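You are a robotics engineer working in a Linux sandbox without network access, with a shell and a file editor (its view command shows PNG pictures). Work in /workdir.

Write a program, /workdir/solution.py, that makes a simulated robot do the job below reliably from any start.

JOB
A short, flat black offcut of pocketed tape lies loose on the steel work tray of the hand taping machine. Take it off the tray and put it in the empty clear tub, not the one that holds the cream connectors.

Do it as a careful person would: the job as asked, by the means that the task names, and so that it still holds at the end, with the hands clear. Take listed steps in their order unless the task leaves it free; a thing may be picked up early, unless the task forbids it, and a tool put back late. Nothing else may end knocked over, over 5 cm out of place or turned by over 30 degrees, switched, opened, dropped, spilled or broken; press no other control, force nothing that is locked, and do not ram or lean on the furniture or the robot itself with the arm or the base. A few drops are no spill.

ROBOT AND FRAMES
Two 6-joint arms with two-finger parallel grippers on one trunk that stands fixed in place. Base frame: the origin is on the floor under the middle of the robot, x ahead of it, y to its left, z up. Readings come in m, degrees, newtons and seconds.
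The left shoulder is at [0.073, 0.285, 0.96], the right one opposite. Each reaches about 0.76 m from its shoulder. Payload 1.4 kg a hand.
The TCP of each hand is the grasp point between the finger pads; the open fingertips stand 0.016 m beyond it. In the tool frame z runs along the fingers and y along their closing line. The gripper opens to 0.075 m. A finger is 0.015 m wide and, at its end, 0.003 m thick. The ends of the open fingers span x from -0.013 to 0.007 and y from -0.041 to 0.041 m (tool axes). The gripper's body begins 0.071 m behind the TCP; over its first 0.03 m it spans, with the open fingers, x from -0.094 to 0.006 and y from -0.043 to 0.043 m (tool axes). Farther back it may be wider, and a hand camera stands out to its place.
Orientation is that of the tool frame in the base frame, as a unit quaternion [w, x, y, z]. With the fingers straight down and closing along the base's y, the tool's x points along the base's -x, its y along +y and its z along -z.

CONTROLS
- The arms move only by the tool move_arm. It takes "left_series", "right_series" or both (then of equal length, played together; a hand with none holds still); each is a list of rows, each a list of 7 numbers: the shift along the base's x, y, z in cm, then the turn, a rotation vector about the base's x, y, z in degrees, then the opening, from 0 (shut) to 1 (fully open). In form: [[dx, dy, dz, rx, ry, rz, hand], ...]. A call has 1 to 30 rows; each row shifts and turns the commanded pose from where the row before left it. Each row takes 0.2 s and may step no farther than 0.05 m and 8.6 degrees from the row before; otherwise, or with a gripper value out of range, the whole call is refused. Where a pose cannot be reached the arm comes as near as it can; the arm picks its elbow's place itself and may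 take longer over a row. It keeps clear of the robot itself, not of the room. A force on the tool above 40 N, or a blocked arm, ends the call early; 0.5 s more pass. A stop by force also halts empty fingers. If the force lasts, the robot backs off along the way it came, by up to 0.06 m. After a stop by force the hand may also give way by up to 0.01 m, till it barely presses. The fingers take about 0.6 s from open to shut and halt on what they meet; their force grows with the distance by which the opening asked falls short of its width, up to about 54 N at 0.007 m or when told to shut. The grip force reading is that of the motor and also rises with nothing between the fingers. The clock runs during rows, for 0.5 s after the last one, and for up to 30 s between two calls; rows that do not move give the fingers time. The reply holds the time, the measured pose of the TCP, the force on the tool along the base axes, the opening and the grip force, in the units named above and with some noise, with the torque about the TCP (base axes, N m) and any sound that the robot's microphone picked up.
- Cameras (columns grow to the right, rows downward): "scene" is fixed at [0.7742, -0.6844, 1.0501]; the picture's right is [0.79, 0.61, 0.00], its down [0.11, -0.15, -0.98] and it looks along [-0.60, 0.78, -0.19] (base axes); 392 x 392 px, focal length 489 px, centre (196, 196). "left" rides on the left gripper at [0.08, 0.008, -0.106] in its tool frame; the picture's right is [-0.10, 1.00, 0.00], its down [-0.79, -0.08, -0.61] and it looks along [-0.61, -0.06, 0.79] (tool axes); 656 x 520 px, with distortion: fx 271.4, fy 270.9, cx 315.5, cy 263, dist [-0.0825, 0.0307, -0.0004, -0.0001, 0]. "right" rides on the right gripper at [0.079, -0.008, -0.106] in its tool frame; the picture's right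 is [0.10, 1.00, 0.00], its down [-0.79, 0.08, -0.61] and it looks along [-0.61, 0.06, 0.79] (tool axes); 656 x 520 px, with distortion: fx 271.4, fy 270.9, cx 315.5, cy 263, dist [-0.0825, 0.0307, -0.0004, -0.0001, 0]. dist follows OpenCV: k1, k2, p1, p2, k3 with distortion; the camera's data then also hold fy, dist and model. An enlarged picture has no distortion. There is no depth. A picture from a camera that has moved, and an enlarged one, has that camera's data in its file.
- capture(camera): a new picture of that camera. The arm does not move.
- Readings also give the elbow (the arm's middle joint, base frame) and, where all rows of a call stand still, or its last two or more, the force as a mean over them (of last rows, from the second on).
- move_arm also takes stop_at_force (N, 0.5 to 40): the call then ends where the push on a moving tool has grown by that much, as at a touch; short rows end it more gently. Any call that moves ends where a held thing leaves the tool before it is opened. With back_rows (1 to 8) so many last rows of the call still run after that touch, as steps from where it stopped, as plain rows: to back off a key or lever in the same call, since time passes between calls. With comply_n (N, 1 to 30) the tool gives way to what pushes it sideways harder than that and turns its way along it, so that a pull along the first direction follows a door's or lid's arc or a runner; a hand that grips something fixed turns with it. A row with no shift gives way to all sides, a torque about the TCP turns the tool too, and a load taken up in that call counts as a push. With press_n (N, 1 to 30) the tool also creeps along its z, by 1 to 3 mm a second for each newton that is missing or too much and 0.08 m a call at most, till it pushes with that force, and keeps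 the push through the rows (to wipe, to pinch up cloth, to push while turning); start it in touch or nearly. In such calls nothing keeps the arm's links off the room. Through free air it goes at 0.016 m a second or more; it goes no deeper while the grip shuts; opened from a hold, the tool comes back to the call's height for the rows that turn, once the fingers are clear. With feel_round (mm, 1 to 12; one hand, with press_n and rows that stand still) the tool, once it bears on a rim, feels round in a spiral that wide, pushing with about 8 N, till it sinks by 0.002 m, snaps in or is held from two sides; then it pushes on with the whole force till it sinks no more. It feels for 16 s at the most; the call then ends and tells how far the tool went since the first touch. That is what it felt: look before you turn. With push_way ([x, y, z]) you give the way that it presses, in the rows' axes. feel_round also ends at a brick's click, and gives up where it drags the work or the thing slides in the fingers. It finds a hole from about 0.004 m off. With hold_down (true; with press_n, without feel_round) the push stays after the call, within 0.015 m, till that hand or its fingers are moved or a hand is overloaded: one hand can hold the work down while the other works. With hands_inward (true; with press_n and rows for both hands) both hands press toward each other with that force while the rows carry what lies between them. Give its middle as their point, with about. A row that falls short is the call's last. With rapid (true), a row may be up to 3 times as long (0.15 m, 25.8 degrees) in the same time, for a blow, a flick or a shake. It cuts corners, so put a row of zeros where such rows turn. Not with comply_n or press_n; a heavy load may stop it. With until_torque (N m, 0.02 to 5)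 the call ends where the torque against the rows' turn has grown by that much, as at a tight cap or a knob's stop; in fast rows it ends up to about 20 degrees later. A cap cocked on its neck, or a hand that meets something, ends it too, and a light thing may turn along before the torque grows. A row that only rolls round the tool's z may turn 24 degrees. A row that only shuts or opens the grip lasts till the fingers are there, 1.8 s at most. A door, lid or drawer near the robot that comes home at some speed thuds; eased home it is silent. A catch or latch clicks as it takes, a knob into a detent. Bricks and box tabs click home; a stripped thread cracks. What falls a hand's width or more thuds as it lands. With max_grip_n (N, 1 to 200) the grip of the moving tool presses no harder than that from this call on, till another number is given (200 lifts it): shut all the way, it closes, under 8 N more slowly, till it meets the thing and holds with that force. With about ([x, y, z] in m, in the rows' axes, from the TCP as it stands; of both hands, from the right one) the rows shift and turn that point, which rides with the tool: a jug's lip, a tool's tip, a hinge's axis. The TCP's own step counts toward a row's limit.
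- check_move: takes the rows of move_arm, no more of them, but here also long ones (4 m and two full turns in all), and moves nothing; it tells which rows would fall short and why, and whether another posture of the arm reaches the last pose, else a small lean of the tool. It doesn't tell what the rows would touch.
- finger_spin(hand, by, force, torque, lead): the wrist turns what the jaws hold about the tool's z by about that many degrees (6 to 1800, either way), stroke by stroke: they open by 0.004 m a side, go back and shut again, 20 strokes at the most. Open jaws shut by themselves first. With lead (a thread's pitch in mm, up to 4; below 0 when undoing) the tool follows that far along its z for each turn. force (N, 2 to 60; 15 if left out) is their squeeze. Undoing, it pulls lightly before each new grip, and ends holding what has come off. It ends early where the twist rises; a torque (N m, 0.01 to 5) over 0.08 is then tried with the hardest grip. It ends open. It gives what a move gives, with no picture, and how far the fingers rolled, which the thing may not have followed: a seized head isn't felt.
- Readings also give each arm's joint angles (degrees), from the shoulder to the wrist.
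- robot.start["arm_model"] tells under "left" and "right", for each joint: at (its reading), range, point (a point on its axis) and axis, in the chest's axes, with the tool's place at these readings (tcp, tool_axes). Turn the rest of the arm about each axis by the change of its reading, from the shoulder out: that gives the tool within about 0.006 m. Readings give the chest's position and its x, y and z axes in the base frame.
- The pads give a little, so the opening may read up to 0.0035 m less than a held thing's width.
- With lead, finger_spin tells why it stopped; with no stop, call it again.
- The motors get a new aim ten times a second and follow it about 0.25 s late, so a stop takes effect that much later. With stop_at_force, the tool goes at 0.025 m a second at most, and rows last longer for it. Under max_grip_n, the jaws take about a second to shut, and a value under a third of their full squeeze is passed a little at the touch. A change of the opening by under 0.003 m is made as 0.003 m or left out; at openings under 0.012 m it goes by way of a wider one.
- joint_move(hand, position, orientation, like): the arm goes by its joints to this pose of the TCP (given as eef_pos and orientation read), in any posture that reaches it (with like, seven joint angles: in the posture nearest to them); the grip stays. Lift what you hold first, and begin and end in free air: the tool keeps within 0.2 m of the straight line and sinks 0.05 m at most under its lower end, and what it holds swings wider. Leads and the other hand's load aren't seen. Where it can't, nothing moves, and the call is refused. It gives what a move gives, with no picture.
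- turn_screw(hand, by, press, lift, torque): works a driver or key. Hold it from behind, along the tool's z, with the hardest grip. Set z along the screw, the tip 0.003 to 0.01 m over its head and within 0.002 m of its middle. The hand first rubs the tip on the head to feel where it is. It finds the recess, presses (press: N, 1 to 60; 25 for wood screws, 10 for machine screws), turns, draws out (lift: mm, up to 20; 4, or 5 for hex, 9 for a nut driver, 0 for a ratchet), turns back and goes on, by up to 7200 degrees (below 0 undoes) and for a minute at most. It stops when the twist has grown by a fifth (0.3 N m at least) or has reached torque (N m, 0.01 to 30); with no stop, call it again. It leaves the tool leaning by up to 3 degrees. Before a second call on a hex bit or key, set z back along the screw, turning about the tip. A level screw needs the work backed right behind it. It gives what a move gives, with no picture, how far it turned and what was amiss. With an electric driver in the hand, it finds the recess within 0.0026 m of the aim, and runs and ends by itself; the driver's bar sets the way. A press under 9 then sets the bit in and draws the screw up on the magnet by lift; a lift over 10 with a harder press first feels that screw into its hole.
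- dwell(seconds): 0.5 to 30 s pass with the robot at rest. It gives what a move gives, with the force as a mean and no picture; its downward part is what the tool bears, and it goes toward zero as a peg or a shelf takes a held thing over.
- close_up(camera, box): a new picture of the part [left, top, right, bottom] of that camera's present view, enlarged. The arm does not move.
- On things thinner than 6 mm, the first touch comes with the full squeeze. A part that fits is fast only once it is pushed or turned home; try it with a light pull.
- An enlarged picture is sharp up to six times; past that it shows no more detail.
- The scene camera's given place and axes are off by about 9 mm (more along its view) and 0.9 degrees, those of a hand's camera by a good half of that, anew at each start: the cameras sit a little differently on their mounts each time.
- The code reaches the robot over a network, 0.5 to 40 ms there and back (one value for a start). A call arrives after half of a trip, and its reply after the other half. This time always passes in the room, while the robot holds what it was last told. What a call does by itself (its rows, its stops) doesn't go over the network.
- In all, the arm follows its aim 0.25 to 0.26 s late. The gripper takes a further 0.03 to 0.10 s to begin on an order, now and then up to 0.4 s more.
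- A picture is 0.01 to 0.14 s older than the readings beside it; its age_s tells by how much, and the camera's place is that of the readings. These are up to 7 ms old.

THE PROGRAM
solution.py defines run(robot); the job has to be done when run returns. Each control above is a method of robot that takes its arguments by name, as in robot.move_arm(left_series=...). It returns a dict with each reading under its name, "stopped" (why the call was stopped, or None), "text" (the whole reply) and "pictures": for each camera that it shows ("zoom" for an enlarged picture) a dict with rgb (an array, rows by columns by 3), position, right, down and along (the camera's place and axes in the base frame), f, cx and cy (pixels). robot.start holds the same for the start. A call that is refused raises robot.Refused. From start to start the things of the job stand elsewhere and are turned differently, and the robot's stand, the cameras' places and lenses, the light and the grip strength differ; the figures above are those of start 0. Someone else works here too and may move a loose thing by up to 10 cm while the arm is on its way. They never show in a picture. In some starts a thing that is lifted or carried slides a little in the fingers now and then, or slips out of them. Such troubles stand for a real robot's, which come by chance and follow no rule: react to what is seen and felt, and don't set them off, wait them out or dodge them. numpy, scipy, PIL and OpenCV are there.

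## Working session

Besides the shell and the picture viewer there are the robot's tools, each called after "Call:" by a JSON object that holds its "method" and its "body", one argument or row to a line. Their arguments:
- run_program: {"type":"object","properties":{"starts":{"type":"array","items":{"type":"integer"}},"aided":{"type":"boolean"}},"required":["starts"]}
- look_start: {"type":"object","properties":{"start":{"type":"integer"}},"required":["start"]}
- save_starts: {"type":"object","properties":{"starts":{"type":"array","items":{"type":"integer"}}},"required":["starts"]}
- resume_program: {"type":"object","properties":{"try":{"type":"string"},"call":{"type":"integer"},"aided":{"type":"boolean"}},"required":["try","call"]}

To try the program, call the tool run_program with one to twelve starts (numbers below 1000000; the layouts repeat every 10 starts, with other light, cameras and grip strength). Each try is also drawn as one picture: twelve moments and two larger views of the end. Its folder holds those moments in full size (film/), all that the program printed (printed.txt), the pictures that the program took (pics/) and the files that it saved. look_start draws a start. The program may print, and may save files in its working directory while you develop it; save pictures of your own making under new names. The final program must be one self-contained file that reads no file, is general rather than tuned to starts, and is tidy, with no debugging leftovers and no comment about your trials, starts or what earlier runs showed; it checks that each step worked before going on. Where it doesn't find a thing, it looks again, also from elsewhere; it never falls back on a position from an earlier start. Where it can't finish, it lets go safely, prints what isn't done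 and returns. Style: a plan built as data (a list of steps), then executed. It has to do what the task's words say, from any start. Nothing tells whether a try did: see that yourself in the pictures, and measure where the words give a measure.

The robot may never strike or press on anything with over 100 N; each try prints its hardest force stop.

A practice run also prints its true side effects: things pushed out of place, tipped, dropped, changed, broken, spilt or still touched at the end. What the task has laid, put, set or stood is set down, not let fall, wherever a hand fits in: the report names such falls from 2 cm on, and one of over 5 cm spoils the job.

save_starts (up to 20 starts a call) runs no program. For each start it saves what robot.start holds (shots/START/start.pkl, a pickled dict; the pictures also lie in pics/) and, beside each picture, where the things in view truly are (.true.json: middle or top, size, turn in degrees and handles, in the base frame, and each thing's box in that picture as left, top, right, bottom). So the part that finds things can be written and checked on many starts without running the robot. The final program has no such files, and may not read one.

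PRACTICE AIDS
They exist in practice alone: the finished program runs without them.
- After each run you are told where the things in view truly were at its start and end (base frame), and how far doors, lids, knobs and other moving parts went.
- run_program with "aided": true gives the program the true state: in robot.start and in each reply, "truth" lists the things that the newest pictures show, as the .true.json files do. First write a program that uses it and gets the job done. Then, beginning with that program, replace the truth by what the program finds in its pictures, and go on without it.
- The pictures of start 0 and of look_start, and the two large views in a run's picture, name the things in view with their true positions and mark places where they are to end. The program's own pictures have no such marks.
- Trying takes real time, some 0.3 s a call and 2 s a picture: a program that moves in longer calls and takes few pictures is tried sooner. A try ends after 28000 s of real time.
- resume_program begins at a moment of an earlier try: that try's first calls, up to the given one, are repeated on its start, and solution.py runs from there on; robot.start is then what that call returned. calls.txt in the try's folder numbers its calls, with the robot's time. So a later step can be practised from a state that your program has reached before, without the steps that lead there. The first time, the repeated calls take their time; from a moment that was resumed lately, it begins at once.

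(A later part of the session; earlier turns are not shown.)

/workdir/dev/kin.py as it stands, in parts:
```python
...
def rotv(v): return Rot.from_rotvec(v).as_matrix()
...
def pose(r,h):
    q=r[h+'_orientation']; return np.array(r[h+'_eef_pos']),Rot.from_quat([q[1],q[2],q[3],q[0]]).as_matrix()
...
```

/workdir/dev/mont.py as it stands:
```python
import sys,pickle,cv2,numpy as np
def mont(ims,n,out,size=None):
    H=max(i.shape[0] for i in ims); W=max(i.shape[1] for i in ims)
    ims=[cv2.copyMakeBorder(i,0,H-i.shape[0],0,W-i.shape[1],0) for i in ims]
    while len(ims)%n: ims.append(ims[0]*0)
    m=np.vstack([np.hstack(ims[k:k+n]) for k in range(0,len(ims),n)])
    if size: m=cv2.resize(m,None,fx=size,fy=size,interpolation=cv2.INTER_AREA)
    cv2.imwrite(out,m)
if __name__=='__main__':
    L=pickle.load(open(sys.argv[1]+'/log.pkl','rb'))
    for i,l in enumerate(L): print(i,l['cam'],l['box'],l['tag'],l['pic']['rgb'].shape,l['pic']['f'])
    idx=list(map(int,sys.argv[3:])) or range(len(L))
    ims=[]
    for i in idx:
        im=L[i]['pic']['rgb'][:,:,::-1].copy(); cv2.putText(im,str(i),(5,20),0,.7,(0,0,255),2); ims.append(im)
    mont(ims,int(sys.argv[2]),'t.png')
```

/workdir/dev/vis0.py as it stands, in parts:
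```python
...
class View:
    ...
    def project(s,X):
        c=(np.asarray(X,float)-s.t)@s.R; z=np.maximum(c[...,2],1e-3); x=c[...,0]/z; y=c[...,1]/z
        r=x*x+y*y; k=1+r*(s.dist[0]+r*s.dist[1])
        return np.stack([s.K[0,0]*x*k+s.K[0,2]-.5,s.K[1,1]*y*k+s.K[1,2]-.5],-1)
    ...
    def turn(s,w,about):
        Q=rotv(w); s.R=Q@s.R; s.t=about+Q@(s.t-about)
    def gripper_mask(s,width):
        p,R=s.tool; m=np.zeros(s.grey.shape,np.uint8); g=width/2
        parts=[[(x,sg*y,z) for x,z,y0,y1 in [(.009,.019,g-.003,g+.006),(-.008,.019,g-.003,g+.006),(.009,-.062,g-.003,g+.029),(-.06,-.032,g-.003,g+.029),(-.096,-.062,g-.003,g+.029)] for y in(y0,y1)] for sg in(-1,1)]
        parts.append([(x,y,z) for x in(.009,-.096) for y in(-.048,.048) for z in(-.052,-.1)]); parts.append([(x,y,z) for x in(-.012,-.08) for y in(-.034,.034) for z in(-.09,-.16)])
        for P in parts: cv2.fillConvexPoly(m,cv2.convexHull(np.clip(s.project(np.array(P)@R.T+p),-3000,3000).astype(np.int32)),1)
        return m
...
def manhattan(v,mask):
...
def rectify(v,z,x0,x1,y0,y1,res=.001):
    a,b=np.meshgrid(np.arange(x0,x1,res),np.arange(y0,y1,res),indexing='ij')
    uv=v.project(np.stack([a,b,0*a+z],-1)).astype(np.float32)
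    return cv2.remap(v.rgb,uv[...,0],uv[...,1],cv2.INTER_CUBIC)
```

```bash
cd /workdir; python3 - <<'E'
import sys; sys.path.insert(0,'dev')
from vis0 import *
from mont import mont
L=pickle.load(open('runs/007_start9/log.pkl','rb'))
ims=[]
l=L[1]; v=View(l['pic'],pose(l['read'],'right')); x,_,_=manhattan(v,v.gripper_mask(.075)); v.turn(x,v.tool[0])
im=rectify(v,.736,.15,.70,-.40,.45,.0005)[:,:,::-1].copy()
for k in range(0,1100,100): cv2.line(im,(0,k),(1700,k),(0,200,255)); cv2.putText(im,f'{.15+k*.0005:.2f}',(0,k+15),0,.5,(0,0,255))
for k in range(0,1700,100): cv2.line(im,(k,0),(k,1100),(0,200,255)); cv2.putText(im,f'{-.4+k*.0005:.2f}',(k,30),0,.5,(0,0,255))
cv2.imwrite('t.png',im)
L=pickle.load(open('runs/007_start2/log.pkl','rb'))
l=L[7]; v=View(l['pic'],pose(l['read'],'right')); x,_,_=manhattan(v,v.gripper_mask(.045))
v=View(L[8]['pic'],v.tool); v.turn(x,v.tool[0])
a,b=np.meshgrid(np.arange(-.095,.095,.0001),np.arange(-.025,.025,.0001)); Rz=rotv([0,0,np.radians(116)])
uv=v.project(np.stack([a,b,0*a],-1)@Rz.T+[.445,-.024,.742]).astype(np.float32)
im=cv2.remap(v.rgb,uv[...,0],uv[...,1],cv2.INTER_CUBIC)[:,:,::-1].copy()
for k in range(50,1900,100): cv2.line(im,(k,0),(k,500),(0,200,255))
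for k in range(50,500,100): cv2.line(im,(0,k),(1900,k),(0,200,255))
cv2.imwrite('t2.png',im)
E
```

```text
(no output)
```

View /workdir/t.png

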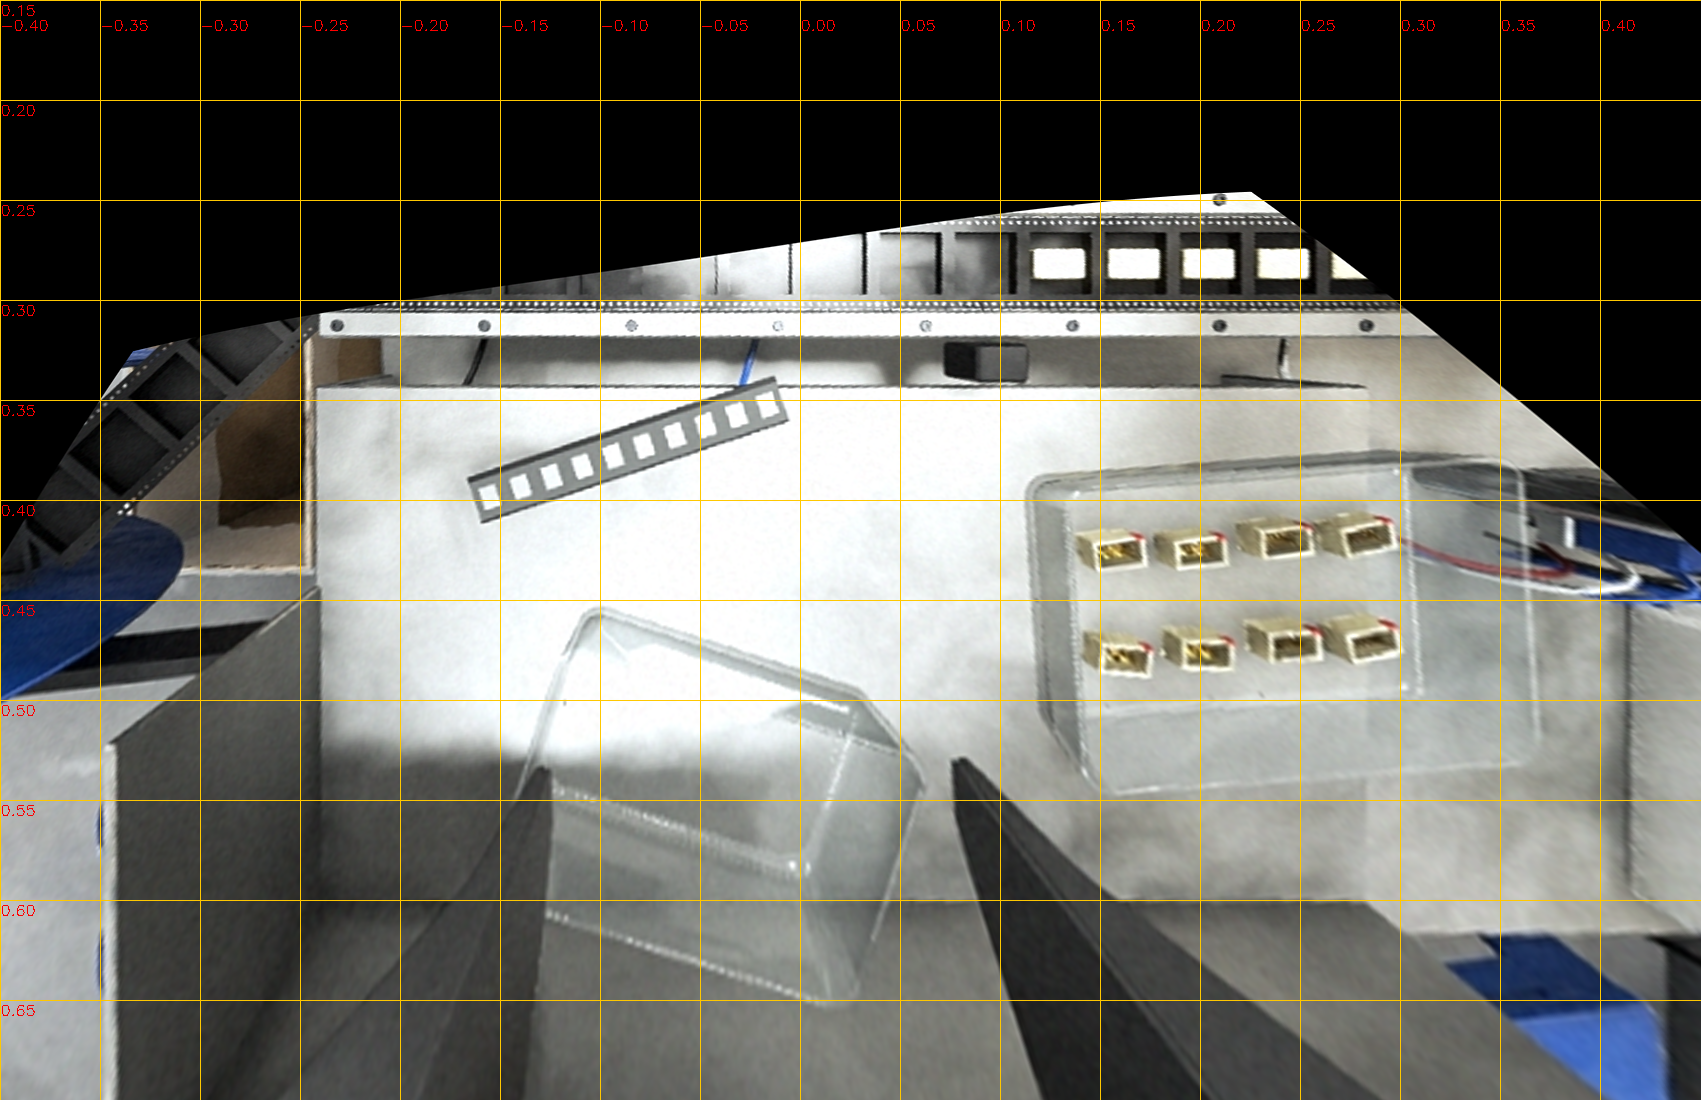

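View /workdir/t2.png

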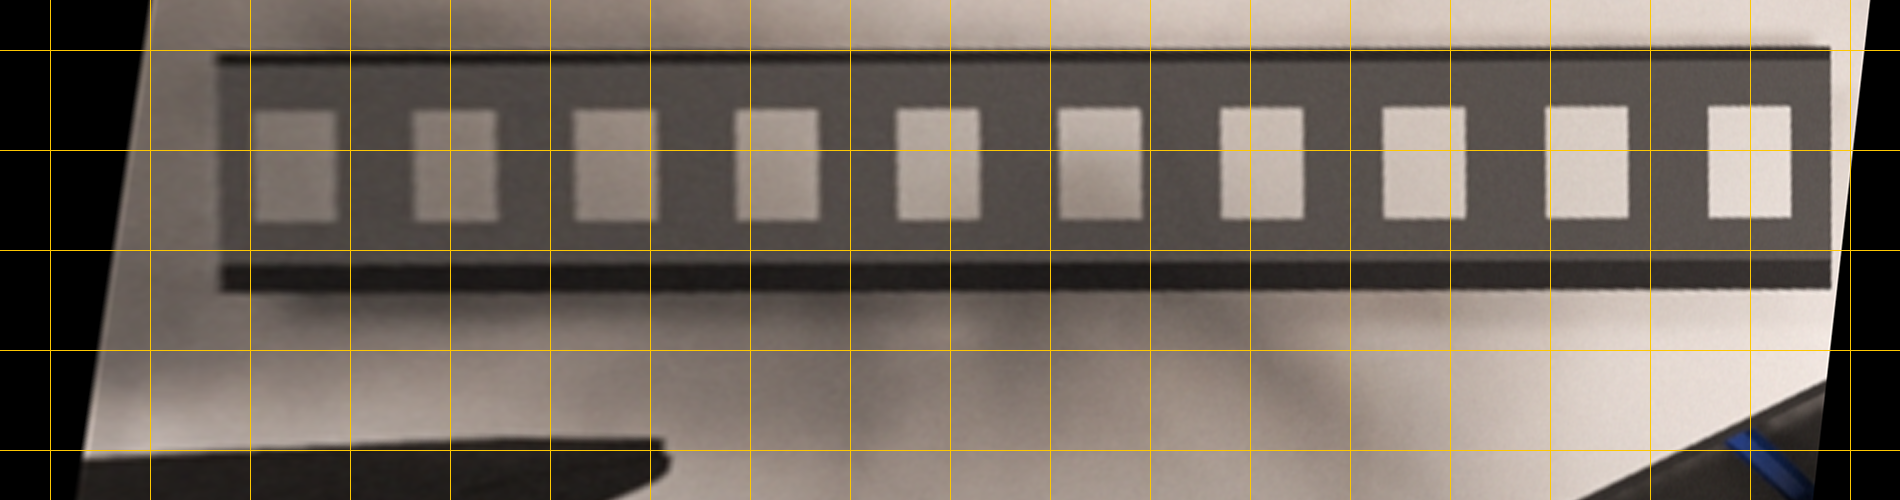

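```bash
cd /workdir; python3 - <<'E'
import sys; sys.path.insert(0,'dev')
from vis0 import *
from mont import mont
ims=[]
for run,i,c,yaw in [('007_start2',9,(.58,.024),101),('007_start8',9,(.575,.023),87),('007_start2',1,(.58,.024),101)]:
    L=pickle.load(open(f'runs/{run}/log.pkl','rb'))
    l=L[i]; v=View(l['pic'],pose(l['read'],'right')); x,_,_=manhattan(v,v.gripper_mask(.075))
    v=View(L[i+1]['pic'],v.tool); v.turn(x,v.tool[0])
    for z in (.796,.738):
        a,b=np.meshgrid(np.arange(-.11,.11,.00025),np.arange(-.08,.08,.00025)); Rz=rotv([0,0,np.radians(yaw)])
        uv=v.project(np.stack([a,b,0*a],-1)@Rz.T+[*c,z]).astype(np.float32)
        g=cv2.remap(v.grey,uv[...,0],uv[...,1],cv2.INTER_CUBIC); g=np.clip(128+5*(g-cv2.GaussianBlur(g,(0,0),12))+.3*(g-128),0,255).astype(np.uint8); im=cv2.cvtColor(g,cv2.COLOR_GRAY2BGR)
        for k in range(0,880,40):
            for j in range(0,640,40): cv2.circle(im,(k,j),2,(0,0,255),-1)
        ims.append(im)
mont(ims,2,'t.png')
E
```

```text
(no output)
```

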